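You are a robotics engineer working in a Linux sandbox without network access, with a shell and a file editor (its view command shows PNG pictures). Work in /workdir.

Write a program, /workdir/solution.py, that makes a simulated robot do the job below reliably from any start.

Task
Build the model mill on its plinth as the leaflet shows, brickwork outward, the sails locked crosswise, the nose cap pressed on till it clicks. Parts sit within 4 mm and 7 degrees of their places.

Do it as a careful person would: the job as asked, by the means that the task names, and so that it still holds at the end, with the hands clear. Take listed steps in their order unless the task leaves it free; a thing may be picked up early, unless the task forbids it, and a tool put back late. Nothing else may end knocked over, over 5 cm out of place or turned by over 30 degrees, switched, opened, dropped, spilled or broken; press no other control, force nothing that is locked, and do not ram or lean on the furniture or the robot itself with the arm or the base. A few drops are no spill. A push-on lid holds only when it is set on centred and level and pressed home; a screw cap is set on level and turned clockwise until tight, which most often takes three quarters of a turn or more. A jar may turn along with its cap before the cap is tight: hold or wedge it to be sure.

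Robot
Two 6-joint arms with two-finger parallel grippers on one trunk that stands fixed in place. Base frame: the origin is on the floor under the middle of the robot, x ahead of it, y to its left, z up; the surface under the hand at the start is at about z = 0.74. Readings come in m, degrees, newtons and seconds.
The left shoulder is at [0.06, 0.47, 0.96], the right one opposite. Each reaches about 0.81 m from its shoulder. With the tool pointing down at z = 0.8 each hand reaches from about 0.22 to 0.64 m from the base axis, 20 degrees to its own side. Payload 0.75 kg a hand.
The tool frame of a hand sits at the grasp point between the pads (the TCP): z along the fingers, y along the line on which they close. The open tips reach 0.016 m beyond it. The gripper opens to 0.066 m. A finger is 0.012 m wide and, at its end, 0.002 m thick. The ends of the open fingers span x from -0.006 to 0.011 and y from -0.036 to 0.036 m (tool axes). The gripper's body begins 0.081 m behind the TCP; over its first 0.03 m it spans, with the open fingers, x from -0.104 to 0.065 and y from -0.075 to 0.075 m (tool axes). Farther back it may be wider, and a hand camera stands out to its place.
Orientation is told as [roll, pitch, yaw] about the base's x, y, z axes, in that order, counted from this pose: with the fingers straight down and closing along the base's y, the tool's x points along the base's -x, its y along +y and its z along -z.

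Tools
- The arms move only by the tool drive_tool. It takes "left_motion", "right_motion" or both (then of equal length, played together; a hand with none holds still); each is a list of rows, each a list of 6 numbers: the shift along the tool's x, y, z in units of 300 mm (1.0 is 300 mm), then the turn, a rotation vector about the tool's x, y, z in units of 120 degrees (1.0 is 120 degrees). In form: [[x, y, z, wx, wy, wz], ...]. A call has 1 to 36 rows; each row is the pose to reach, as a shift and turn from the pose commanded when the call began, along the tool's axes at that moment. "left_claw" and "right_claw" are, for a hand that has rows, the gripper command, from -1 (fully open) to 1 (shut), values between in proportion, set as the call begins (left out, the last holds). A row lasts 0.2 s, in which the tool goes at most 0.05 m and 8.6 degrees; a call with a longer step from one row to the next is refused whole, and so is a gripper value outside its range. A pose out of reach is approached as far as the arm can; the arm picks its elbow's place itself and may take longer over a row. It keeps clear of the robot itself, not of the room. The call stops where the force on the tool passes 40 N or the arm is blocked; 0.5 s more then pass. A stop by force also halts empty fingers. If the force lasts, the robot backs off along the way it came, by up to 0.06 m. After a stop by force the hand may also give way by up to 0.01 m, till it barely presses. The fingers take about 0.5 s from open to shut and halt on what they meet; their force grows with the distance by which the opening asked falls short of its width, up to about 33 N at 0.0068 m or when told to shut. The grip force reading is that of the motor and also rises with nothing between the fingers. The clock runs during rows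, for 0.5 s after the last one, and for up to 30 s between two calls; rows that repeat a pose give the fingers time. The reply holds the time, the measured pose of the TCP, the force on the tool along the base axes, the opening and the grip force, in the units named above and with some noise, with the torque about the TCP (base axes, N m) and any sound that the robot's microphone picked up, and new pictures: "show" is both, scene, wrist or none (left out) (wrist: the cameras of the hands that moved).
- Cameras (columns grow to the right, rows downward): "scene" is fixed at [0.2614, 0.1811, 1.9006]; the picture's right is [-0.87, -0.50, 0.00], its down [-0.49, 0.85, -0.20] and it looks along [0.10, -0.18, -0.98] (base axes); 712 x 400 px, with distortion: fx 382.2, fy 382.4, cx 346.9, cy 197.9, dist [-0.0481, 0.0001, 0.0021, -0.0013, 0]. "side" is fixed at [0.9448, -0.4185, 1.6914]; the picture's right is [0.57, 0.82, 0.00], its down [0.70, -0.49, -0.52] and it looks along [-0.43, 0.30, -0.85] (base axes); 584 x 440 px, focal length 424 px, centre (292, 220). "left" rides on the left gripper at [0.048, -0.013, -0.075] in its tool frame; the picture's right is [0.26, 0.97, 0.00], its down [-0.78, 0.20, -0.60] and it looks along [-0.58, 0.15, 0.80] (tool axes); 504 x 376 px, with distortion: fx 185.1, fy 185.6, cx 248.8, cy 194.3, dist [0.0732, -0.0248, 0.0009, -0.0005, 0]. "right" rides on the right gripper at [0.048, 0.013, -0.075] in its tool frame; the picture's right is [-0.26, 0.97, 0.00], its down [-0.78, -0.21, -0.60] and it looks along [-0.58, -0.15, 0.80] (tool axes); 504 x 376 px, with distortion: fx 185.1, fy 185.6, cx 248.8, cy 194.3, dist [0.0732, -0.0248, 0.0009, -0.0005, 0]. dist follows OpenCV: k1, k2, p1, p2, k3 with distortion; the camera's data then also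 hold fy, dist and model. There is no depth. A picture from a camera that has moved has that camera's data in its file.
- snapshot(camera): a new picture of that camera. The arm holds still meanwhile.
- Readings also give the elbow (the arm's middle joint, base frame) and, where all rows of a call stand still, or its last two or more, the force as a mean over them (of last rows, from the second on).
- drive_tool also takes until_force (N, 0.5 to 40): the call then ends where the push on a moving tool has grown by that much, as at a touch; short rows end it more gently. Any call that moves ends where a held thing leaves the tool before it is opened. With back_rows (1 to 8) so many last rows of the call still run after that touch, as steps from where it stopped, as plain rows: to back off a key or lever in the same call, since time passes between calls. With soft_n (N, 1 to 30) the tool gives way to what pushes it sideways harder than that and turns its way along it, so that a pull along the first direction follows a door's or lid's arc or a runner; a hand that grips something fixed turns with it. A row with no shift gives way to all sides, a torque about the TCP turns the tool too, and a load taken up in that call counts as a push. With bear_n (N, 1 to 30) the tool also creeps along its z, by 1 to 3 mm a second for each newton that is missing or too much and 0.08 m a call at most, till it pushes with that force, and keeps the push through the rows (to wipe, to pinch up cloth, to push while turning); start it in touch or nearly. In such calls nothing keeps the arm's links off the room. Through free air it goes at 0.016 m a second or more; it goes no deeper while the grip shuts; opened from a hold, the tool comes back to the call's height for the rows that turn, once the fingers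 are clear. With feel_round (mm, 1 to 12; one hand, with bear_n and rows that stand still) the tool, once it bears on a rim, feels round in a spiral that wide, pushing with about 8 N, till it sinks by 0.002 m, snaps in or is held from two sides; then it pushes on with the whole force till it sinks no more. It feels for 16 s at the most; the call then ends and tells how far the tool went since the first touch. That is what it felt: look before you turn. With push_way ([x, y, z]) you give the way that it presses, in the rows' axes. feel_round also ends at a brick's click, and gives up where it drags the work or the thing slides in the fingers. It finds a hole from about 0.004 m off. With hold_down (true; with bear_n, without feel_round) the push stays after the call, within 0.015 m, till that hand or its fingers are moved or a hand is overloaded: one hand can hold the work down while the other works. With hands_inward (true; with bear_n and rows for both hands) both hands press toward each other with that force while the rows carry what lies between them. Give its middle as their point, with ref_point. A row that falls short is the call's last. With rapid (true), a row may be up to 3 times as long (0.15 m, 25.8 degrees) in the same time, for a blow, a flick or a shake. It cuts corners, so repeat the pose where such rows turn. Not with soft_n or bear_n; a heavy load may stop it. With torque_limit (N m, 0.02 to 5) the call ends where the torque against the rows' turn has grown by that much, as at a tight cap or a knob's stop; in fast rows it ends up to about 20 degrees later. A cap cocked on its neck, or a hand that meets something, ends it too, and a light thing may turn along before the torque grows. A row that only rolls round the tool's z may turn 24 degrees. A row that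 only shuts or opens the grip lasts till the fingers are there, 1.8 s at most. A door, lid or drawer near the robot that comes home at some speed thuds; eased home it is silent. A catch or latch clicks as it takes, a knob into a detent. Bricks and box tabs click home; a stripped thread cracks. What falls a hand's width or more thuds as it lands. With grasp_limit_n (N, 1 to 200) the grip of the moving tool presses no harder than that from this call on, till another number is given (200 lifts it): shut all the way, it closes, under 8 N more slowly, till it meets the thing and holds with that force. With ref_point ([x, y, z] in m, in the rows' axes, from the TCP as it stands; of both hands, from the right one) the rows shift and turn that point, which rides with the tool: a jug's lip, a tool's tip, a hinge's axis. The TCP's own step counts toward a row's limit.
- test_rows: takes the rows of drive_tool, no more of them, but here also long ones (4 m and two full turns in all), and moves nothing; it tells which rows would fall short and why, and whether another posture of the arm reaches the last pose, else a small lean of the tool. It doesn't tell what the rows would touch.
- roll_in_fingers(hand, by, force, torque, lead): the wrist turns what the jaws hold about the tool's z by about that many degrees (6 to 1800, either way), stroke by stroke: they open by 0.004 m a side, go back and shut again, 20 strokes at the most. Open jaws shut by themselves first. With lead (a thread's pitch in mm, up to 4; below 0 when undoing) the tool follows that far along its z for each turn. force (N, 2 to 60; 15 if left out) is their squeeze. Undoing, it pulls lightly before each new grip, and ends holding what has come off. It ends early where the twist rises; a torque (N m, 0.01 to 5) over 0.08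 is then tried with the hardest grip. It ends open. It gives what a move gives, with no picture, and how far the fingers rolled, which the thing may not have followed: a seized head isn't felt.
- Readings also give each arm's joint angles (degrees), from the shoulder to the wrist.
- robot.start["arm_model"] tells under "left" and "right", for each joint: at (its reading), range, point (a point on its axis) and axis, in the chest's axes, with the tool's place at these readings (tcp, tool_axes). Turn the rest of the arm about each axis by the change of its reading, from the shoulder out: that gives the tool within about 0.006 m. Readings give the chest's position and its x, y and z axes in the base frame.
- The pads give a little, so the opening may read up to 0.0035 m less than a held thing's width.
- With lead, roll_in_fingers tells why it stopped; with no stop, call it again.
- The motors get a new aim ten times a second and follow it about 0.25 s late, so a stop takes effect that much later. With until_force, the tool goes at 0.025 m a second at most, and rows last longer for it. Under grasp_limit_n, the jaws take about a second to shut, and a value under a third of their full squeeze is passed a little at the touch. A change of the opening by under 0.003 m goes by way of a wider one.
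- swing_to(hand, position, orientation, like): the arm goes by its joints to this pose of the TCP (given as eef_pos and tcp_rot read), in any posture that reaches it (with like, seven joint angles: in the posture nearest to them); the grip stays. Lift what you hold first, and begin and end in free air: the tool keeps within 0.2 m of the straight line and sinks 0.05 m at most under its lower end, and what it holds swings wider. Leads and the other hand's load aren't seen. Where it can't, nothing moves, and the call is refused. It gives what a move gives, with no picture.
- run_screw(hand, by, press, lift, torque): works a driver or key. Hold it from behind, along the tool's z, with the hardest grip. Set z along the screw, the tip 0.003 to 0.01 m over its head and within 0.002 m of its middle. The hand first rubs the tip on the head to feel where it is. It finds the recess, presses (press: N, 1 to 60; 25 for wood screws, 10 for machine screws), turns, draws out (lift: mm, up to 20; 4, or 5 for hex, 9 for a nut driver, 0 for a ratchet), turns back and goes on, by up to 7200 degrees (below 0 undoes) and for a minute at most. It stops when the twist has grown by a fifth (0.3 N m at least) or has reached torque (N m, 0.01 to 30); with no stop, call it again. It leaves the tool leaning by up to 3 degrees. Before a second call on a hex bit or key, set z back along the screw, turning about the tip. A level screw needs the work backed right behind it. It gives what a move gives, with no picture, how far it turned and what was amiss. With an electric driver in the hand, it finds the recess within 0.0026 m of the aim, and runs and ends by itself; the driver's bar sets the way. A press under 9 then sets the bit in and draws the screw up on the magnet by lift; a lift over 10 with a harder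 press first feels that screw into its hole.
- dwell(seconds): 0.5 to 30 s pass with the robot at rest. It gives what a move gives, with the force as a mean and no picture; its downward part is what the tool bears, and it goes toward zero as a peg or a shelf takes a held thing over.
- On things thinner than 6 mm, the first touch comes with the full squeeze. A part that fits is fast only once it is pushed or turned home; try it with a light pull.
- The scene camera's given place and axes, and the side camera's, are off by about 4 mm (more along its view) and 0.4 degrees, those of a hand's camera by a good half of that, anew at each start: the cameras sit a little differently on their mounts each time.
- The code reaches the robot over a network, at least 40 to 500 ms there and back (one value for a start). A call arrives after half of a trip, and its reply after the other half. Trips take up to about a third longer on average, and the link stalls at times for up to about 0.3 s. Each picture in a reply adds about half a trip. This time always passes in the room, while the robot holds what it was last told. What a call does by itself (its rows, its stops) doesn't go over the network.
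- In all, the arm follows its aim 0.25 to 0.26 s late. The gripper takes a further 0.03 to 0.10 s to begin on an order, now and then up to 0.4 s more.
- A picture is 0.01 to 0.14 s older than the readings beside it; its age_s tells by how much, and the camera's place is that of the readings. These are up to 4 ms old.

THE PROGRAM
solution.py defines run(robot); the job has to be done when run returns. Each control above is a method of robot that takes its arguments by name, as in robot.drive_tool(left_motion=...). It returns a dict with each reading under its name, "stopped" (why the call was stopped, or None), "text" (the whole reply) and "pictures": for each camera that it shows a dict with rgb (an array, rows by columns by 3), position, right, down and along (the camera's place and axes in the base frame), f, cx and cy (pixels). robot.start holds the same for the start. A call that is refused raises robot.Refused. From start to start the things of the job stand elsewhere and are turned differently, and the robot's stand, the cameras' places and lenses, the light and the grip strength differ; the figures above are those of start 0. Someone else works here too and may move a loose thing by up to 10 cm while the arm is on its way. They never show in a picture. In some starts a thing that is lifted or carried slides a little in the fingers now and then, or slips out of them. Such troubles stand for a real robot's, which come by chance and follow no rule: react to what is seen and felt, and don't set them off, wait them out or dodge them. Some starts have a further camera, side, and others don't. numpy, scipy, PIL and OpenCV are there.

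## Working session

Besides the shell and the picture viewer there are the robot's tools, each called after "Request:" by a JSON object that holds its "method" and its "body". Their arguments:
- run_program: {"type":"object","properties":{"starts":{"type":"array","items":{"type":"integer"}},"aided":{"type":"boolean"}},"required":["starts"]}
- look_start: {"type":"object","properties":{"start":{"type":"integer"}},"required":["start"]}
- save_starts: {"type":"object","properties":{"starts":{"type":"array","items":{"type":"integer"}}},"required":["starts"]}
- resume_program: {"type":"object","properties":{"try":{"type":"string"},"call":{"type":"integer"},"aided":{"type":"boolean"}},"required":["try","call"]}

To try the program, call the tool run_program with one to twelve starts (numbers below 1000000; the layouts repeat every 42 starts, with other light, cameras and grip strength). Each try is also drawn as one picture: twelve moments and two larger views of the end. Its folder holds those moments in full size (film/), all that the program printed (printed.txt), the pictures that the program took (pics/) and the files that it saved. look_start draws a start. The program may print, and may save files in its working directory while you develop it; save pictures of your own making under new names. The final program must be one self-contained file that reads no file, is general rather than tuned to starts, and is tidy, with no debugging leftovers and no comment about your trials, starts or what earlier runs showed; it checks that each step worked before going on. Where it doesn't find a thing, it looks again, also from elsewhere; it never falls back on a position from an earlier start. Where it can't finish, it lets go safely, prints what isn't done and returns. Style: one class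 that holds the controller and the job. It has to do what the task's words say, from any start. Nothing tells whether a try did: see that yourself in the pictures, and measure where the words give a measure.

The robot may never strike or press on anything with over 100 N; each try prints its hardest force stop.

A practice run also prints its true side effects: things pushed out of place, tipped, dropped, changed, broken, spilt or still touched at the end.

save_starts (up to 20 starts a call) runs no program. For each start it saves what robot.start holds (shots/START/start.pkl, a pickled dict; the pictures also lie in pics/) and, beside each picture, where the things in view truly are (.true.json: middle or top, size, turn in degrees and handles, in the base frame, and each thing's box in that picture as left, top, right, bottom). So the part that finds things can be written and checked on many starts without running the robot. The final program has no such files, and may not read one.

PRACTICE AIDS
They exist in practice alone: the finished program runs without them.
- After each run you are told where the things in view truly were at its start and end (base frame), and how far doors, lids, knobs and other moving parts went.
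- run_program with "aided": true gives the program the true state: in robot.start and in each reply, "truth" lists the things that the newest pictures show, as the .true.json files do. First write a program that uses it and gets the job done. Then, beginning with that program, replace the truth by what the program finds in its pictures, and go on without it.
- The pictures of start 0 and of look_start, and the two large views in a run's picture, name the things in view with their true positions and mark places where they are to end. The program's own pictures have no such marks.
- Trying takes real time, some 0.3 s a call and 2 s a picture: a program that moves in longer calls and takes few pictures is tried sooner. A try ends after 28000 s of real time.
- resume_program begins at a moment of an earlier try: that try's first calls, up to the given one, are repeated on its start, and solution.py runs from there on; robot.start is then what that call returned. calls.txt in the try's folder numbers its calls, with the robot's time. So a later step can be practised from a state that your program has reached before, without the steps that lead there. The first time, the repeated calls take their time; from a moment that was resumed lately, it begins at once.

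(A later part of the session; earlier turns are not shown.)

```bash
cd /workdir; cat src/g_search.py src/h_plan.py
```

```text
    # ------------------------------------------------------------ finding things

    def find_mat(self):
        """Finds the green plinth and the mat that it stands on; the mat's pose then anchors the estimate."""
        spots = level_grid((0.2, 0.85), (-0.45, 0.45), 5 * MM) + Z * (TABLE_HEIGHT + MAT_THICKNESS)
        for camera in (self.cameras + [arm.camera for arm in self.arms]) * 2:
            view = self.snapshot(camera)
            green = look_up(view, tint_of(view, ("green",)), project(view, carry(inverse(view.pose), spots + PLINTH_ON_MAT[:3, 3])))
            guess = pose(spots.reshape(-1, 3)[np.argmax(cv2.blur(np.float32(green), (30, 30)))]) @ PLINTH_ON_MAT
            fit = align(self.plinth.model, [self.sight(view, guess, self.plinth)], np.diag(spread(np.array([6, 6, 1]), np.array([0.1, 0.1, 2])) ** 2), self.random)
            if fit.score > DOUBTFUL:
                guess = guess @ fit.move @ inverse(PLINTH_ON_MAT)
                fit = align(self.mat.model, [self.sight(view, guess, self.mat)], np.diag(spread(np.array([3, 3, 1]), np.array([0.1, 0.1, 1])) ** 2), self.random)
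                self.put(self.mat, guess @ fit.move, spread(0, 0))
                self.put(self.plinth, self.mat.value @ PLINTH_ON_MAT, spread(np.array([0.6, 0.6, 0.3]), np.array([0.1, 0.1, 0.4])))
                self.room = [(shape(SURROUNDINGS, pitch=500), self.mat.value), (shape(ROBOT_STAND, pitch=500), np.eye(4))]
                self.track(view, self.mat, needed=DOUBTFUL)
                return
        raise Trouble("the plinth was not found")

    def guesses(self, view, thing, frames, shifts, tolerance):
        """For each pose, its best shift and how well the picture bears that out; the best come first."""
        back, blockers, tint, found = inverse(view.pose), self.sight(view, frames[0], thing)[2], tint_of(view, thing.model.colours), []
        for frame in frames:
            edges = visible_edges(view, thing.model, back @ frame, blockers, 110)
            pixels = project(view, np.float32(carry(back @ frame, edges.points) + (shifts @ back[:3, :3].T)[:, None]))
            scores = edge_support(view, edges, pixels, tolerance, tint) @ edges.weight / (edges.weight.sum() + 4)
            found.append((scores.max(), shifted(frame, shifts[scores.argmax()])))
        return sorted(found, key=lambda guess: -guess[0])

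    def find_leaflet(self, views):
        """Places the leaflet's easel, which the arms have to keep clear of; unseen, it is taken to be close by."""
        frames = [self.mat.value @ place(240, 0, -11, yaw) for yaw in range(-18, 19, 3)]
        shifts = level_grid((-0.07, 0.09), (-0.18, 0.18), 7 * MM).reshape(-1, 3)
        best = DOUBTFUL, self.mat.value @ place(190, 0, -11)
        for _, guess in [guess for view in views for guess in self.guesses(view, self.leaflet, frames, shifts, 3)[:2]]:
            fit = align(self.leaflet.model, [self.sight(view, guess, self.leaflet) for view in views], np.diag(spread(4, 1) ** 2), self.random)
            best = max(best, (fit.score, guess @ fit.move), key=lambda choice: choice[0])
        self.put(self.leaflet, best[1], spread(0, 0))

    def laid_down(self, model, frame):
        """The pose lowered onto the mat or the table."""
        corners = carry(inverse(self.mat.value) @ frame, model.corners)
        ground = np.where((np.abs(corners[:, :2]) < MAT_HALF).all(1), 0, -MAT_THICKNESS)
        return shifted(frame, Z * (ground - corners[:, 2]).max())

    def unexplained(self, view, thing):
        """The pixels that show none of the other known things."""
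        free = np.ones(view.rgb.shape[:2], np.uint8)
        bare = 1 if thing.model.colours[0] == "white" else 2  # the mat's label counts as bare mat unless the thing is white too
        for other, frame in view.fingers + self.blockers(view, thing):
            for solid in other.solids[bare if other is self.mat.model else 0:]:
                corners = carry(frame, solid)
                if corners[:, 2].min() > 0:
                    cv2.fillConvexPoly(free, cv2.convexHull(np.int32(project(view, corners))), 0)
        return cv2.erode(free, np.ones((3, 3), np.uint8), iterations=2 if view.camera.holder else 1)

    def likely_spots(self, thing, views, count):
        """Places on the table where the pictures show the thing's colour among edges, and no known thing."""
        model, pitch = thing.model, 5 * MM
        spots = carry(self.mat.value, level_grid(*TABLE_AREA, pitch) + Z * ((model.high - model.low).min() / 2 - 4 * MM))
        total, weights = 0, 0.05
        for view in views:
            points = carry(inverse(view.pose), spots)
            pixels, scale = project(view, points), view.focal[0] / np.linalg.norm(points, axis=2)
            seen = in_sight(Record(**{**vars(view), "fingers": []}), points.reshape(-1, 3), []).reshape(scale.shape)
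            steep = np.maximum(unit(view.pose[:3, 3] - spots)[..., 2], 0) ** 2
            free = self.unexplained(view, thing)
            weight = seen * look_up(view, free, pixels) * np.minimum(scale * MM, 1) * steep
            distances = np.array([cv2.distanceTransform(layer | 1 - free, cv2.DIST_L2, 3) for layer in edge_distances(view)])
            busy = np.mean(look_up(view, distances, pixels, slice(None)) < 0.8 * scale * min(model.radius, 30 * MM) + 1, 0)
            total = total + weight * busy ** 3 * look_up(view, tint_of(view, model.colours[:1]), pixels) / 255
            weights = weights + weight
        likelihood = cv2.GaussianBlur(np.float32(total / weights), (0, 0), 0.3 * model.radius / pitch, borderType=cv2.BORDER_CONSTANT)
        balls = np.insert(spots.reshape(-1, 1, 3), 3, 0, 2)
        likelihood[self.clearance(balls, [thing, self.mat], furniture=False).reshape(scale.shape) < 0.5 * min(model.radius, 24 * MM)] = 0
        likelihood[(np.abs(carry(inverse(self.leaflet.value), spots) - 0.2 * X) < 0.21).all(2)] = 0
        for spot in thing.false_spots:
            likelihood[np.linalg.norm(spots - spot, axis=2) < 25 * MM] *= 0.2
        self.likelihood = likelihood.copy()  # DEV
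        for _ in range(count):
            best = np.unravel_index(likelihood.argmax(), likelihood.shape)
            if likelihood[best] > 0.02:
                yield spots[best]
            likelihood[np.linalg.norm(spots - spots[best], axis=2) < max(model.radius, 30 * MM)] = 0

    def judge(self, thing, guess, deviations, views):
        """Refines a guess in the pictures that show it best; gives its score and pose."""
        model = thing.model
        sights = [self.sight(view, guess, thing) for view in self.best_views(thing, carry(guess, model.centre), views)]
        factor = adjoint(pose(model.centre, guess[:3, :3].T)) * deviations
        fit = align(model, sights, factor @ factor.T, self.random)
        frame = guess @ fit.move
        paint = paint_match(model, [self.sight(view, frame, thing) for view in views if model.patches])
        for other in self.things():
            if other is not thing:
                inside = depth_outside(model.planes, carry(inverse(frame) @ self.where(other), other.model.skin)) < -3.5 * MM
                if inside.sum() > 2 or np.linalg.norm(carry(frame, model.centre) - self.middle(other)) < 9 * MM:
                    return 0, frame
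        return fit.score * (0.3 + 0.7 * paint) * fit.length / (fit.length + 10), frame

    def best_views(self, thing, centre, views):
        def worth(view):
            points = carry(inverse(view.pose), centre + box(1, 1, (0, 0.5)) * thing.model.radius)
            return np.mean(in_sight(view, points, self.sight(view, pose(centre), thing)[2])) ** 2 * view.focal[0] / np.linalg.norm(points[0])

        worths = np.array([worth(view) for view in views])
        return [views[k] for k in np.argsort(-worths)[:3] if worths[k] > 0.3 * worths.max()]

    def identify(self, thing, spot, views):
        """The best of the ways in which the thing may lie at about that spot: its score and pose."""
        model, best = thing.model, (0, None)
        count = max(24 // sum(like[2, 2] > 0 for like in model.likenesses), 1)
        turns = [rotation(Z * yaw * 15 * DEG) @ rest for rest in model.rests for yaw in range(count if abs(rest[2, 2]) > 0.99 else 24)]
        deviations = spread(np.array([3, 3, 1.5]), np.array([2.5, 2.5, 6]))
        on_mat = carry(inverse(self.mat.value), spot)
        beyond = np.abs(on_mat[:2]) - MAT_HALF
        if abs(beyond.max()) < model.radius:
            outward = np.eye(3)[beyond.argmax()] * np.sign(on_mat)
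            turns += [rotation(np.cross(Z, outward) * min(0.8 * MAT_THICKNESS / model.radius, 0.3)) @ turn for turn in turns]
            deviations = spread(3, np.array([5, 5, 6]))
        frames = [self.laid_down(model, pose(spot - turn @ model.centre, turn)) for turn in turns]
        masks = {view: self.unexplained(view, thing) for view in self.best_views(thing, spot, views)}
        for view in list(masks)[:1]:
            reach = max(0.4 * model.radius, 13 * MM)
            tolerance = max(2.5, 0.14 * model.radius * view.focal[0] / np.linalg.norm(spot - view.pose[:3, 3]))
            guesses = self.guesses(view, thing, frames, level_grid((-reach, reach), (-reach, reach), reach / 5).reshape(-1, 3), tolerance)
            tried = []
            for score, guess in guesses:
                if score > max(0.2, 0.7 * guesses[0][0]) and len(tried) < 8:
                    if all(np.trace(np.swapaxes(old @ model.likenesses, 1, 2)[:, :3, :3] @ guess[:3, :3], 0, 1, 2).max() < 2.86 for old in tried):
                        tried.append(guess)
                        score, frame = self.judge(thing, guess, deviations, views)
                        new = max(look_up(seen, mask, project(seen, carry(inverse(seen.pose) @ frame, model.skin))).mean()
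                                  for seen, mask in masks.items())
                        best = max(best, (score * min(new / 0.6, 1), frame), key=lambda choice: choice[0])
        return best

    def find(self, thing, views, needed, anywhere):
        """Looks for a part in the pictures: in its holders, then all over the table."""
        choices = [self.judge(thing, self.mat.value @ holder, spread(1.5, 1.5), views) for holder in thing.holders]
        choices = [(score + 0.1, frame) for score, frame in choices if score > DOUBTFUL] + [(0, None)]
        for spot in self.likely_spots(thing, views, 5) if anywhere and max(score for score, _ in choices) < SURE + 0.1 else ():
            choices.append(self.identify(thing, spot, views))
            if choices[-1][0] > SURE + 0.2:
                break
        score, frame = max(choices, key=lambda choice: choice[0])
        thing.score = score  # DEV
        if score > needed:
            self.put(thing, frame, spread(2, min(0.1 / thing.model.radius, 5)))

    def find_missing(self, views):
        """Looks for the large parts first; they then help to place the pictures in which the rest is sought."""
        for least, needed in ((30 * MM, SURE + 0.1), (0, SURE - 0.1)):
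            for thing in sorted(self.parts, key=lambda thing: (len(thing.holders) < 4, -thing.model.radius)):
                if not thing.known and thing.model.radius > least:
                    self.find(thing, views, needed, anywhere=not least or not thing.holders)
            if least:
                self.study_again(views)

    def look_over(self, spots, distance):
        """Pictures of places on the table from above, each by the hand on that side."""
        views = []
        for spot in spots:
            arm = self.arms[int(spot[1] < self.mat.value[1, 3] / 2)]
            if np.linalg.norm((self.other(arm).tool[:3, 3] - spot)[:2]) < 0.25:
                self.go_home(self.other(arm))
            if self.face(arm, spot, [distance, distance + 0.04], lambda ways: 5 * (1 - ways[:, 2])):
                views.append(self.look(arm.camera))
        return views

    def survey(self):
        for arm in self.arms:
            self.regain_aim(arm)
            self.calibrate_camera(arm)
            self.go_home(arm)
        self.find_mat()
        self.find_leaflet([self.look(camera) for camera in self.cameras])
        views = [self.look(camera) for camera in self.cameras]
        for arm in self.arms:
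            for way in ((0, 0.3, 1), (-1, -0.3, 0.7), (0.2, 1, 0.6), (-0.6, 0.6, 1)):
                way = unit(np.multiply(way, (1, arm.side, 1)))
                if self.face(arm, self.plinth.value[:3, 3], [0.11, 0.14], lambda ways: 6 * (1 - ways @ way)):
                    self.look(arm.camera)
            views += self.look_over(carry(self.mat.value, np.array([(x, y * arm.side, 0) for x, y in SURVEY]) * MM), 0.17)
            self.go_home(arm)
            self.calibrate_camera(arm)
        self.views = views  # DEV
        self.find_missing(views)
    # ------------------------------------------------------------ planning

    def seat(self, step):
        if step.base in self.built:
            return self.where(self.built[step.base]) @ step.seat
        return self.seat(next(base for base in self.steps if base.name == step.base)) @ step.seat

    def reach_costs(self, arm, thing, tools, widths, way):
        """The cost of having the hand on the thing at these poses, with room to back off and to shift the given way."""
        postures = self.postures(arm, np.array([tools, tools @ pose(-Z * STANDOFF), shifted(tools, way / 2), shifted(tools, way)]))
        costs = posture_cost(postures).max(0) + 0.4 * (1 + tools[..., 2, 2]) + 0.2 * np.abs(postures[0, ..., 3])
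        fine = np.isfinite(costs) & (np.ptp(postures, axis=0).max(-1) < 50 * DEG)
        costs[~fine] = np.inf
        if fine.any():
            balls = self.arm_balls(arm, postures[:, fine], opening(np.broadcast_to(widths, fine.shape)[fine]))
            costs[fine] += crowding(self.clearance(balls[..., None, :], [thing], 24 * MM), balls).max(0)
        return costs

    def seating_costs(self, arm, step, thing, tools, widths):
        seat = self.seat(step)
        return self.reach_costs(arm, thing, seat @ thing.model.likenesses[:, None] @ tools, widths, seat[:3, 2] * (thing.model.gates[0] + HOVER))

    def costs_to_go(self, step, thing, changes, parking=False):
        """For each arm and grasp, the cost of seating the thing with at most so many changes of grasp."""
        model, grasps = thing.model, grasps_of(thing.model)
        costs = np.array([self.seating_costs(arm, step, thing, grasps.tools, grasps.widths).min(0) for arm in self.arms])
        costs += grasps.costs
        if changes and grasps.passing is None:
            grasps.passing = np.array([passing_costs(model, *grasp).min(0) for grasp in zip(grasps.tools, grasps.widths)])
            grasps.down, grasps.up = (laying_costs(model, grasps.tools, grasps.widths, fall).min(1) for fall in (LET_FALL, 0))
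        for _ in range(changes):
            by_laying = (grasps.down + (grasps.up + costs.min(0)).min(1, keepdims=True)).min(0)
            costs = np.minimum(np.minimum(costs, by_laying), (grasps.passing + costs[::-1, None]).min(2))
        return np.array([by_laying] * 2) if parking else costs

    def cheapest_pick(self, things, to_go):
        """The best way to take up one of the like things: cost, thing, arm and grasp (tool's pose, width, slant)."""
        likenesses, grasps = things[0].model.likenesses, grasps_of(things[0].model)
        best = np.inf, None, None, None
        for (how, extras), thing, (arm, more) in itertools.product(zip(MAKESHIFTS, grasps.extras), things, zip(self.arms, to_go)):
            costs = extras + grasps.costs + more
            worth = costs < best[0]
            if worth.any():
                tools, widths = makeshift(likenesses[:, None] @ grasps.tools, grasps.widths, *how)[:, worth], grasps.widths[worth]
                costs = costs[worth] + self.reach_costs(arm, thing, self.where(thing) @ tools, widths, Z * LIFT)
                index = np.unravel_index(costs.argmin(), costs.shape)
                if costs[index] < best[0]:
                    best = costs[index], thing, arm, (tools[index], widths[index[1]], how[0])
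        return best

    def choose_pick(self, step, things, parking=False):
        best = (np.inf,) if parking else self.cheapest_pick(things, self.costs_to_go(step, things[0], 0))
        if best[0] > PASSING + 2:
            best = self.cheapest_pick(things, self.costs_to_go(step, things[0], 3, parking))
        if best[1] is None:
            raise Trouble(f"no grasp was found for the {step.name}")
        self.plan_cost = best[0], 0  # DEV
        return best[1:]

    @contextlib.contextmanager
    def with_mill_before(self, step, without=()):
        """Plans as if the mill stood as it will when the step's turn comes, and the given things were gone."""
        room, gone = self.room, [thing for thing in without if thing.known]
        self.room = room + [(earlier.model, self.seat(earlier)) for earlier in self.steps[:self.steps.index(step)]]
        for thing in gone:
            thing.known = False
        try:
            yield
        finally:
            self.room = room
            for thing in gone:
                thing.known = True

    def gets_hemmed_in(self, step, thing):
        """Whether the growing mill will make it hard to take the thing from where it lies."""
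        earlier = self.parts[:self.steps.index(step)]
        with self.with_mill_before(step, earlier):
            later = self.cheapest_pick([thing], (0, 0))[0]
        with self.with_mill_before(self.steps[0], earlier):
            return later > 6 and later > self.cheapest_pick([thing], (0, 0))[0] + 4

    def free_spots(self, thing):
        """Places on the mat with room for the thing, the nearer ones first."""
        reach = MAT_HALF - thing.model.radius - 15 * MM
        spots = carry(self.mat.value, level_grid(*zip(-reach, reach), 15 * MM).reshape(-1, 3))
        patch = level_grid(*[span(2 * thing.model.radius + 20 * MM)] * 2, 8 * MM).reshape(-1, 3) + Z * 6 * MM
        patch = patch[np.linalg.norm(patch, axis=1) < thing.model.radius + 12 * MM]
        spots = spots[self.clearance(np.insert(spots[:, None] + patch, 3, 0, 2), [thing]) > 5 * MM]
        chosen = []
        for spot in spots[np.argsort(np.linalg.norm(spots[:, :2] - [0.3, 0], axis=1))]:
            if all(np.linalg.norm(spot - other) > 50 * MM for other in chosen):
                chosen.append(spot)
        return chosen[:20]

    def choose_change(self, step, thing, parking=False):
        """How to get a better grasp on a held thing: its pose for the change, and the other hand's grasp on it
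        there, or None if it is to be laid down."""
        model, grasps, giver = thing.model, grasps_of(thing.model), thing.holder
        held, to_go = inverse(thing.value), self.costs_to_go(step, thing, 2)
        tools = model.likenesses[:, None] @ grasps.tools
        places = carry(self.mat.value, np.array([(-110, y, z) for y in (-110, -40, 30) for z in (100, 160)]) * MM)
        passing = passing_costs(model, held, giver.width) + to_go[:, None]
        passing[self.arms.index(giver)] = np.inf
        options = [] if parking else [(passing, Rotation.random(400, random_state=0).as_matrix(), True)]
        for rest, down, up in zip(model.rests, laying_costs(model, held[None], giver.width, LET_FALL), laying_costs(model, grasps.tools, grasps.widths)):
            turns = spins(24)[:, :3, :3] @ rest @ model.likenesses[down.argmin(), :3, :3]
            options.append((down.min() + up + grasps.costs + to_go[:, None], turns, False))
        best = np.inf, None, None
        for costs, turns, in_air in sorted(options, key=lambda option: option[0].min()):
            if costs.min() >= best[0]:
                break
            frames = [pose(spot - turn @ model.centre, turn) for spot in (places if in_air else self.free_spots(thing)) for turn in turns]
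            frames = np.array(frames if in_air else [self.laid_down(model, frame) for frame in frames]).reshape(-1, 4, 4)
            if len(frames) and not in_air:
                lowest = (hand_at(inverse(self.mat.value) @ frames[0] @ held, opening(giver.width)) @ [0, 0, 1, -1]).min()
                frames = shifted(frames, Z * np.clip(MM - lowest, 0, LET_FALL + 2 * MM))
            giving = self.reach_costs(giver, thing, frames @ held, giver.width, Z * LIFT * (not in_air))
            frames, giving = frames[giving < 6], giving[giving < 6]
            for arm, likeness, grasp in zip(*np.unravel_index(np.argsort(costs, None)[:30 * bool(len(frames))], costs.shape)):
                if costs[arm, likeness, grasp] + giving.min() + 1.5 < best[0]:
                    taking = tools[likeness, grasp], grasps.widths[grasp]
                    both = giving + self.reach_costs(self.arms[arm], thing, frames @ taking[0], taking[1], Z * LIFT * (not in_air))
                    if costs[arm, likeness, grasp] + both.min() < best[0]:
                        best = costs[arm, likeness, grasp] + both.min(), frames[both.argmin()], taking if in_air else None
        return best
```

```bash
cd /workdir; cat src/i_job.py src/z_end.py; cat dev/harness.py dev/devcls.py dev/exp_first.py dev/off.py dev/show.py mk.py ed.py; cat tmp/pl.py
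```

```text
    # ------------------------------------------------------------ handling

    def relabel(self, thing, likeness):
        """Takes a like-looking turn of the thing for its pose."""
        self.redefine(thing, thing.value @ likeness, adjoint(inverse(likeness)) @ self.rates(thing))

    def make_room(self, arm, tools):
        """Sends the other arm home if it is near where this one is to work; gives the balls of that space."""
        other = self.other(arm)
        space = self.arm_balls(arm, self.postures(arm, np.array(tools)), WIDEST, self.load_balls(arm)).reshape(-1, 4)
        if not least_gap(self.arm_balls(other, other.joints, other.gap), space) > 20 * MM:
            self.go_home(other)
        return space

    def inspect(self, thing):
        """Looks at a loose part from two sides and works out anew how it lies."""
        spot, views, seen_from = self.middle(thing), [], np.zeros(3)
        distances = np.array([0.06, 0.1, 0.15]) + thing.model.radius
        for arm in sorted(self.arms * 2, key=lambda arm: np.linalg.norm(arm.shoulder - spot)):
            if len(views) < 2 and self.face(arm, spot, distances, lambda ways: 8 * (ways[:, 2] - 0.75) ** 2 + 6 * (ways @ seen_from) ** 2):
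                views.append(self.look(arm.camera))
                seen_from = unit(views[-1].pose[:3, 3] - spot)
        if views:
            score, frame = max(self.judge(thing, thing.value, spread(2, 4), views), self.identify(thing, spot, views), key=lambda choice: choice[0])
            self.inspected = score, views, thing.value  # DEV
            if score < SURE - 0.05:
                thing.known = False
                thing.false_spots.append(spot)
                raise Trouble(f"the {thing.name} is not where it was seen")
            self.put(thing, frame, spread(1.5, 2))
            self.study_again(views, thing)

    def take(self, arm, thing, grasp):
        """Closes the hand on a thing that lies, or that the other hand holds."""
        tool, width, slant = grasp

        def goal(back):
            return self.where(thing) @ tool @ pose(-Z * back)

        if not thing.holder:
            self.make_room(arm, [goal(0), goal(STANDOFF)])
        self.set_gap(arm, opening(width))
        self.travel(arm, self.postures(arm, goal(STANDOFF)))
        for back in (STANDOFF / 2, 0):
            if self.look(arm.camera, thing).scores.get(thing, 1) < DOUBTFUL:
                raise Trouble(f"the {thing.name} is not where the hand is")
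            self.settle(arm, goal(back), 1.5 * MM)
        self.look(arm.camera, thing)
        self.settle(arm, goal(0), 1.0 * MM)
        self.set_gap(arm, 0)
        self.gripped = arm.gap  # DEV
        if not max(width - 5 * MM, EMPTY_GAP) < arm.gap < width + 8 * MM:
            raise Trouble(f"the fingers missed the {thing.name}")
        giver, arm.width = thing.holder, width
        self.hand_to(thing, arm)
        if giver:
            self.let_go(giver)
        else:
            self.glide(arm, shifted(arm.tool, Z * LIFT), 6 * MM)
        self.take_stock(arm, slant)

    def take_stock(self, arm, slant):
        """Finds how the thing sits in the fingers, which centre it and may have turned it square."""
        thing, view = arm.load, self.snapshot(arm.camera)
        self.loosen(thing, spread(1.2, np.array([2 + abs(slant) / DEG / 4, 3, 2])), inverse(thing.value) @ pose(PINCH))
        if slant:
            squared = pose(PINCH - Z * arm.width * abs(np.sin(slant)) / 2)
            guesses = [squared @ pose(turn=X * slant * share) @ inverse(squared) @ thing.value for share in (0, 0.5, 1)]
            thing.value = max(guesses, key=lambda guess: self.judge(thing, arm.tool @ guess, spread(1.5, 3), [view])[0])
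        self.study(view, thing)

    def let_go(self, arm):
        """Eases off, opens the fingers and draws the hand back."""
        self.follow(arm, [arm.joints])
        if arm.load:
            self.hand_to(arm.load, None)
        self.set_gap(arm, opening(arm.width))
        self.glide(arm, arm.tool @ pose(-Z * STANDOFF), 8 * MM)

    def change_grasp(self, thing, frame, taking):
        """Hands the thing over at the given pose, or else lays it down there."""
        arm = thing.holder
        goal = frame @ inverse(thing.value)
        self.go_home(self.other(arm))
        self.travel(arm, self.postures(arm, goal if taking else shifted(goal, Z * LIFT)))
        self.look(arm.camera, thing)
        if taking:
            self.take(self.other(arm), thing, (*taking, 0))
        else:
            self.glide(arm, frame @ inverse(thing.value), 6 * MM)
            self.let_go(arm)
            self.put(thing, self.laid_down(thing.model, frame), spread(3, 5))

    def fetch(self, step):
        """Gets the step's part into a hand that can seat it."""
        thing = next((arm.load for arm in self.arms if arm.load), None)
        while True:
            if not thing or not thing.holder:
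                thing = self.pick_up(step)
            arm = thing.holder
            costs = self.seating_costs(arm, step, thing, inverse(thing.value)[None], arm.width)
            change = self.choose_change(step, thing) if costs.min() > PASSING + 2 else (np.inf,)
            if change[0] + 1 < costs.min():
                self.change_grasp(thing, *change[1:])
            elif np.isfinite(costs.min()):
                self.relabel(thing, inverse(step.model.likenesses[costs.argmin()]))
                return thing
            else:
                raise Trouble(f"the {step.name} cannot be seated as it is held")

    def in_holder(self, thing):
        return any(np.linalg.norm(carry(self.mat.value @ holder, thing.model.centre) - self.middle(thing)) < 5 * MM for holder in thing.holders)

    def pick_up(self, step, parking=False):
        things = [thing for thing in self.parts if thing.model is step.model and thing not in self.built.values()]
        if not any(thing.known for thing in things):
            self.search(things[0])
        things = [thing for thing in things if thing.known]
        for thing in things:
            if not self.in_holder(thing):
                self.inspect(thing)
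        thing, arm, grasp = self.choose_pick(step, things, parking)
        self.take(arm, thing, grasp)
        return thing

    def search(self, thing):
        raise Trouble(f"the {thing.name} was not found")

    # ------------------------------------------------------------ the job

    def misfit(self, step, thing):
        return twist_between(self.seat(step), self.where(thing))

    def watch(self, step, thing, arms):
        """Looks at the part and at what it is to sit on with the cameras of these hands."""
        return [self.look(arm.camera, self.built[step.base], thing) for arm in arms]

    def fit(self, step, thing):
        arm, gates = thing.holder, thing.model.gates
        watcher = self.other(arm)

        def goal(height, aside=np.zeros(2)):
            return self.seat(step) @ pose(np.r_[aside, height]) @ inverse(thing.value)

        space = self.make_room(arm, [goal(gates[0] + HOVER), goal(0), goal(0) @ pose(-Z * STANDOFF)])
        self.travel(arm, self.postures(arm, goal(gates[0] + HOVER)))
        across = arm.tool[:3, 1]
        self.set_gap(watcher, WIDEST)
        watching = self.face(watcher, carry(self.seat(step), Z * gates[0]), np.array([0.07, 0.1, 0.15]) + thing.model.radius,
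                             lambda ways: 8 * (ways[:, 2] - 0.4) ** 2 - 3 * np.abs(ways @ across), space)
        arms = [watcher] * watching + [arm]
        self.watch(step, thing, arms)
        for gate in gates:
            for attempt in range(10):
                aside = self.random.normal(0, 0.15 * MM * attempt, 2)
                self.settle(arm, goal(gate + 3 * MM, aside), 1.5 * MM)
                self.watch(step, thing, arms)
                self.settle(arm, goal(gate + 2 * MM, aside), 0.7 * MM)
                self.report("lined", step, thing)  # DEV
                self.glide(arm, goal(gate - 6 * MM, aside), 3 * MM)
                self.report("pushed", step, thing)  # DEV
                self.loosen(thing, spread(np.array([0.5, 0.1, 0.5]), np.array([0.5, 1.5, 0.5])), inverse(thing.value) @ pose(PINCH))
                if self.misfit(step, thing)[2] < gate - 3.5 * MM:
                    break
            else:
                raise Trouble(f"the {step.name} does not go in")
        self.glide(arm, goal(-3 * MM), 4 * MM)
        self.report("home", step, thing)  # DEV
        self.follow(arm, [arm.joints])
        self.watch(step, thing, arms)
        self.report("seen", step, thing)  # DEV
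        self.let_go(arm)
        self.loosen(thing, spread(1, 1.5))
        self.watch(step, thing, arms)
        self.report("left", step, thing)  # DEV
        self.built[step.name] = thing

    def build(self):
        self.survey()
        for step in self.steps:
            self.fit(step, self.fetch(step))


def run(robot):
    MillBuilder(robot).build()
import pickle,time,os,sys,gzip,resource,traceback
np.set_printoptions(precision=2,suppress=True,linewidth=170)
cv2.setNumThreads(1)
LOGF=None
def log(*a):
    global LOGF
    if LOGF is None: LOGF=sys.stdout if os.environ.get('OFFLINE') else open('log.txt','w',buffering=1)
    print(*a,file=LOGF)
def mmdeg(t): return (t/spread(1,1)).round(1)
class Rec:
    def __init__(s,r):
        s.r=r;s.start=r.start;s.Refused=r.Refused;s.n=0;s.t=0;s.truth={};s.f=open('calls.pkl','wb');s.save('start',{},r.start)
    def save(s,k,kw,r):
        if isinstance(r,dict):
            s.t=r.get('time',s.t);r=dict(r);r['pictures']={c:{**p,'rgb':cv2.imencode('.png',np.asarray(p['rgb'],np.uint8),[cv2.IMWRITE_PNG_COMPRESSION,1])[1]} for c,p in (r.get('pictures') or {}).items()}
            for l in r.get('text','').split('\n'):
                if any(w in l for w in('sound','click','thud','heard')): log('   SOUND',s.n,l)
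        pickle.dump((k,kw,r),s.f);s.f.flush()
    def __getattr__(s,k):
        def call(**kw):
            try:r=getattr(s.r,k)(**kw)
            except s.Refused as e:s.save(k,kw,str(e));log('REFUSED',k,e);raise
            s.n+=1;s.save(k,kw,r);return r
        return call
def load_calls(d):
    L=[];f=open(d+'/calls.pkl','rb')
    while True:
        try:L.append(pickle.load(f))
        except Exception:return L
def unpack(r): return {**r,'pictures':{c:{**p,'rgb':cv2.imdecode(p['rgb'],1)} for c,p in r['pictures'].items()}}
class Diverged(BaseException):pass
class Replay:
    class Refused(Exception):pass
    def __init__(s,d,n=0):
        s.L=[c for c in load_calls(d)];s.start=unpack(s.L[0][2]);s.n=n;s.t=0
        s.i=[i for i,c in enumerate(s.L) if isinstance(c[2],dict)][n]
    def __getattr__(s,k):
        def call(**kw):
            s.i+=1
            if s.i>=len(s.L):raise Diverged('end')
            k0,kw0,r=s.L[s.i]
            if k0!=k or kw0.get('camera')!=kw.get('camera'):raise Diverged(f'call {s.n+1}: {k} {kw.get("camera")} vs {k0} {kw0.get("camera")}')
            if isinstance(r,str):raise s.Refused(r)
            s.n+=1;s.t=r.get('time',s.t);return unpack(r)
        return call
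class Pk(pickle.Pickler):
    def persistent_id(s,o):
        if o is Record:return 'Record'
        if isinstance(o,Record) and id(o) in s.models:return s.models[id(o)]
def model_table(b):
    T={t.name:t.model for t in(b.mat,b.plinth,b.leaflet)};T.update({s.name:s.model for s in b.steps});T.update(f0=b.fingers[0],f1=b.fingers[1]);return T
def save_state(b,fn,**more):
    with open(fn,'wb') as f:
        p=Pk(f,2);p.models={id(m):n for n,m in model_table(b).items()};p.dump({**{k:v for k,v in vars(b).items() if k not in('robot','steps','views')},**more})
def load_state(b,fn):
    T=model_table(b);T['Record']=Record;u=pickle.Unpickler(open(fn,'rb'));u.persistent_load=lambda k:T[k];vars(b).update(u.load())
def slim(v): return Record(**{**vars(v),'image':None,'distances':None,'tints':{}})
def overlay(b,v,sc=2,only=None,crop=None):
    o=cv2.resize((255*(v.rgb[...,::-1]/255)**.75).astype(np.uint8),None,fx=sc,fy=sc,interpolation=cv2.INTER_CUBIC)
    for t in b.things() if only is None else only:
        _,f,bl=b.sight(v,b.where(t),t);e=visible_edges(v,t.model,f,bl,2000)
        for p,ol in zip(e.pixels,e.outline):cv2.circle(o,tuple(np.rint(((p+.5)*sc-.5)*16).astype(int).tolist()),12,(255,0,255) if ol else (255,255,0),-1,cv2.LINE_AA,4)
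    if crop is not None:
        c=project(v,carry(inverse(v.pose),crop[0]));w,h=crop[1:];x,y=np.clip(c-[w,h],0,v.size-[2*w,2*h]);o=o[int(y*sc):int(y*sc)+int(2*h*sc),int(x*sc):int(x*sc)+int(2*w*sc)]
    return o
def montage(I,cols,out):
    h=max(i.shape[0] for i in I);w=max(i.shape[1] for i in I);O=np.zeros((h*((len(I)+cols-1)//cols),w*cols,3),np.uint8)
    for k,i in enumerate(I):O[k//cols*h:k//cols*h+i.shape[0],k%cols*w:k%cols*w+i.shape[1]]=i
    cv2.imwrite(out,O)
def short(t): return ''.join(w[:4] for w in t.name.replace('window ','').split())
class Dev(MillBuilder):
    def say(s,*a): log(f'[{s.robot.n} t{s.robot.t:.0f} c{time.process_time():.0f}]',*a)
    def study(s,v,*f,**k):
        v=super().study(v,*f,**k);s.say('  look',v.camera.name[0],' '.join(f'{short(t)}:{x:.2f}'.replace('0.','.') for t,x in v.scores.items()))
        if not os.environ.get('OFFLINE') and not hasattr(v,'saved'):
            v.saved=1;os.makedirs('ov',exist_ok=True);cv2.imwrite(f'ov/{v.n:04d}.jpg',overlay(s,v,2,set(v.scores)|set(f)))
        return v
    def snapshot(s,c):
        v=super().snapshot(c);v.n=s.robot.n;return v
    def note(s,r): s.last=r;super().note(r)
    def report(s,w,step,t):
        a=t.holder;s.say(' ',w,mmdeg(s.misfit(step,t)),*(['F',s.last[a.name+'_wrist_force'],f'gap {a.gap*1e3:.1f}'] if a else []))
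    def inspect(s,t):
        try:super().inspect(t)
        finally:
            if hasattr(s,'inspected'):s.say(' inspect',t.name,f'{s.inspected[0]:.2f}',mmdeg(twist_between(s.inspected[2],t.value)));del s.inspected
    def take(s,arm,t,g):
        s.say(' take',arm.name,t.name,f'cost {s.plan_cost[0]:.1f} w {g[1]*1e3:.0f} slant {g[2]/DEG:.0f} at',(carry(g[0],PINCH)*1e3).round(),'dir',g[0][:3,2])
        try:super().take(arm,t,g)
        finally:s.say(' took gap',f'{getattr(s,"gripped",0)*1e3:.1f} {arm.gap*1e3:.1f}',mmdeg(twist_between(g[0]@pose(PINCH),inverse(t.value)@pose(PINCH))) if t.holder else '')
    def fetch(s,step):
        s.say('STEP',step.name);save_state(s,f'state{s.robot.n:04d}.pkl');return super().fetch(step)
    def change_grasp(s,t,f,tk): s.say(' change','pass' if tk else 'lay',(carry(inverse(s.mat.value),f[:3,3])*1e3).round());super().change_grasp(t,f,tk)
def guarded(b,f):
    try:f()
    except Exception:log(traceback.format_exc());print('EXC',traceback.format_exc()[-300:])
    b.say('END',list(b.built)[1:],resource.getrusage(0).ru_maxrss//1024)
def run(robot):
    b=Dev(Rec(robot))
    def go():
        b.survey()
        for st in b.steps[:2]:
            t=b.fetch(st);b.fit(st,t)
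    guarded(b,go)
import os,sys
os.environ['OFFLINE']='1';os.environ['OMP_NUM_THREADS']='1';os.environ['OPENBLAS_NUM_THREADS']='1'
sys.path.insert(0,'/workdir');import mk
_fn=f'/tmp/all{os.getpid()}.py';_s=mk.source()+open('/workdir/dev/harness.py').read();open(_fn,'w').write(_s);exec(compile(_s,_fn,'exec'))
def use(n): exec(compile(open(f'/workdir/dev/{n}.py').read(),f'/workdir/dev/{n}.py','exec'),globals());return globals()
def free_survey(cls,d,upto=999):
    b=cls(Replay(d));R=b.robot;done=set();b.views=[]
    while R.i+1<len(R.L) and R.n<upto:
        k,kw,r=R.L[R.i+1]
        if k!='snapshot':b.note(getattr(R,k)());continue
        c=[c for c in b.cameras+[a.camera for a in b.arms] if c.name==kw['camera']][0]
        if c.holder and c not in done:done.add(c);b.calibrate_camera(c.holder)
        elif not b.mat.known:b.find_mat();b.find_leaflet([b.look(c) for c in b.cameras])
        else:b.views.append(b.look(c))
    return b
def _hook(t,e,tb):
    for f in traceback.extract_tb(tb)[-4:]:print(' ',f.name,f.lineno,f.line[:150])
    print(t.__name__,e)
sys.excepthook=_hook
# show.py run n[:x,y,w,h,scale][o] ...   raw pictures (o: overlay) of call numbers
import sys,pickle,cv2,numpy as np,glob
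d=glob.glob('/workdir/runs/'+sys.argv[1].replace('_','_start'))[0];f=open(d+'/calls.pkl','rb');L=[]
while 1:
    try:c=pickle.load(f)
    except Exception:break
    if isinstance(c[2],dict):L.append(c)
n0=L[0][1].get('n',0)
I=[]
for a in sys.argv[2:]:
    o=a.endswith('o');a=a.rstrip('o');n,*c=a.split(':');n=int(n)
    im=cv2.imread(f'{d}/ov/{n:04d}.jpg') if o else (255*(cv2.imdecode(list(L[n-n0][2]['pictures'].values())[0]['rgb'],1)[...,::-1]/255)**.8).astype(np.uint8);k=2 if o else 1
    x,y,w,h,s=map(float,c[0].split(',')) if c else (0,0,im.shape[1]/k,im.shape[0]/k,1)
    im=cv2.resize(im[int(y*k):int((y+h)*k),int(x*k):int((x+w)*k)],None,fx=s/k,fy=s/k,interpolation=cv2.INTER_CUBIC if s>k else cv2.INTER_AREA);cv2.putText(im,str(n),(3,14),0,.5,(0,255,255),1);I.append(im)
h=max(i.shape[0] for i in I);w=max(i.shape[1] for i in I);cols=min(len(I),max(1,1520//w));O=np.zeros((h*-(-len(I)//cols),w*cols,3),np.uint8)
for k,i in enumerate(I):O[k//cols*h:k//cols*h+i.shape[0],k%cols*w:k%cols*w+i.shape[1]]=i
cv2.imwrite('/workdir/tmp/a.png',O)
import sys,glob
def source(final=False):
    P=[open(f).read().strip('\n') for f in sorted(glob.glob('/workdir/src/*.py'))]
    s=''.join(('\n\n' if p.startswith(' ') else '\n\n\n')*(i>0)+p for i,p in enumerate(P))+'\n'
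    return ''.join(l for l in s.splitlines(True) if not(final and '# DEV' in l))
if __name__=='__main__':
    a=sys.argv[1:]
    s=source(not a)+''.join(open(f'/workdir/dev/{n}.py').read() for n in (['harness']+a if a else []))
    open('/workdir/solution.py','w').write(s);compile(s,'s','exec');print(len(s.splitlines()),'lines')
import glob
def sub(a,b,f=None):
    F=[g for g in ([f] if f else sorted(glob.glob('/workdir/src/*.py'))) if a in open(g).read()]
    assert len(F)==1,(F,a)
    s=open(F[0]).read();assert s.count(a)==1,(s.count(a),a);open(F[0],'w').write(s.replace(a,b))
def method(name,new):
    import re
    for g in glob.glob('/workdir/src/*.py'):
        s=open(g).read();m=re.search(r'^( *)(@staticmethod\n *)?def '+name+r'\(.*\n(\1 .*\n|\n(?=\n*\1 ))*',s,re.M)
        if m:open(g,'w').write(s[:m.start()]+new.strip('\n')+'\n'+s[m.end():] if new.strip() else s[:m.start()]+s[m.end():].lstrip('\n'));return
    raise KeyError(name)
import sys;sys.path.insert(0,'/workdir/dev');sys.path.insert(0,'/workdir/tmp')
import off
from off import *
from lay import Still
for s in sys.argv[1:]:
    b=MillBuilder(Still(0));load_state(b,f'tmp/{s}.pkl');t0=time.time();out=[]
    park=[(st,t) for st,t in list(zip(b.steps,b.parts))[10:] if t.known and b.gets_hemmed_in(st,t)]
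    for st in b.steps:
        for ps,t in list(park):
            try:_,arm,(tool,w,sk)=b.choose_pick(ps,[t],True)
            except Trouble:
                if st is b.steps[0]:out.append('wait '+short(t))
                continue
            old=t.value;t.holder=arm;t.value=inverse(tool);arm.width=w
            with b.with_mill_before(ps):c2,fr,tk=b.choose_change(ps,t,True)
            t.holder=None;t.value=old if fr is None else b.laid_down(t.model,fr);park.remove((ps,t))
            out.append(f'PARK {short(t)} {arm.name[0]} {b.plan_cost[1]:.1f} SK{sk/DEG:.0f}w{w*1e3:.0f} {c2:.1f} {(carry(inverse(b.mat.value),b.middle(t))*1e3).round()}')
        C=[p for p in b.parts if p.model is st.model and p not in b.built.values() and p.known]
        if not C:continue
        try:
            t,arm,(tool,w,sk)=b.choose_pick(st,C);o=f'{short(st)}:{arm.name[0]} {b.plan_cost[0]:.1f}/{b.plan_cost[1]:.1f}'+(f" SK{sk/DEG:.0f}w{w*1e3:.0f}" if sk else "");pc=b.plan_cost[0]
            if w<.03 or 'fan' not in t.name:tool=tool@pose(PINCH-Z*w*abs(np.sin(sk))/2,-X*sk)@pose(-PINCH)
            for k in range(4):
                t.holder=arm;t.value=inverse(tool);arm.width=w
                c=b.seating_costs(arm,st,t,tool[None],w).min()
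                if c<7:break
                c2,fr,tk=b.choose_change(st,t)
                if c<=c2:break
                if tk:tool,w=tk;arm=b.other(arm);o+=f' PASS{c2:.1f}'
                else:
                    t.holder=None;t.value=fr;t,arm,(tool,w,sk)=b.choose_pick(st,[t]);o+=f' LAY{c2:.1f}{arm.name[0]}'
            o+=f' s{c:.1f}'
        except Trouble as e:o=f'{short(st)}:FAIL';t=C[0];pc=99
        out+=[o]*bool(pc>5.5 or c>5);t.holder=None;t.value=b.seat(st);b.built[st.name]=t
    print(s,b.mat.value[:2,3],' | '.join(out),f'{time.time()-t0:.0f}s',flush=True)
```

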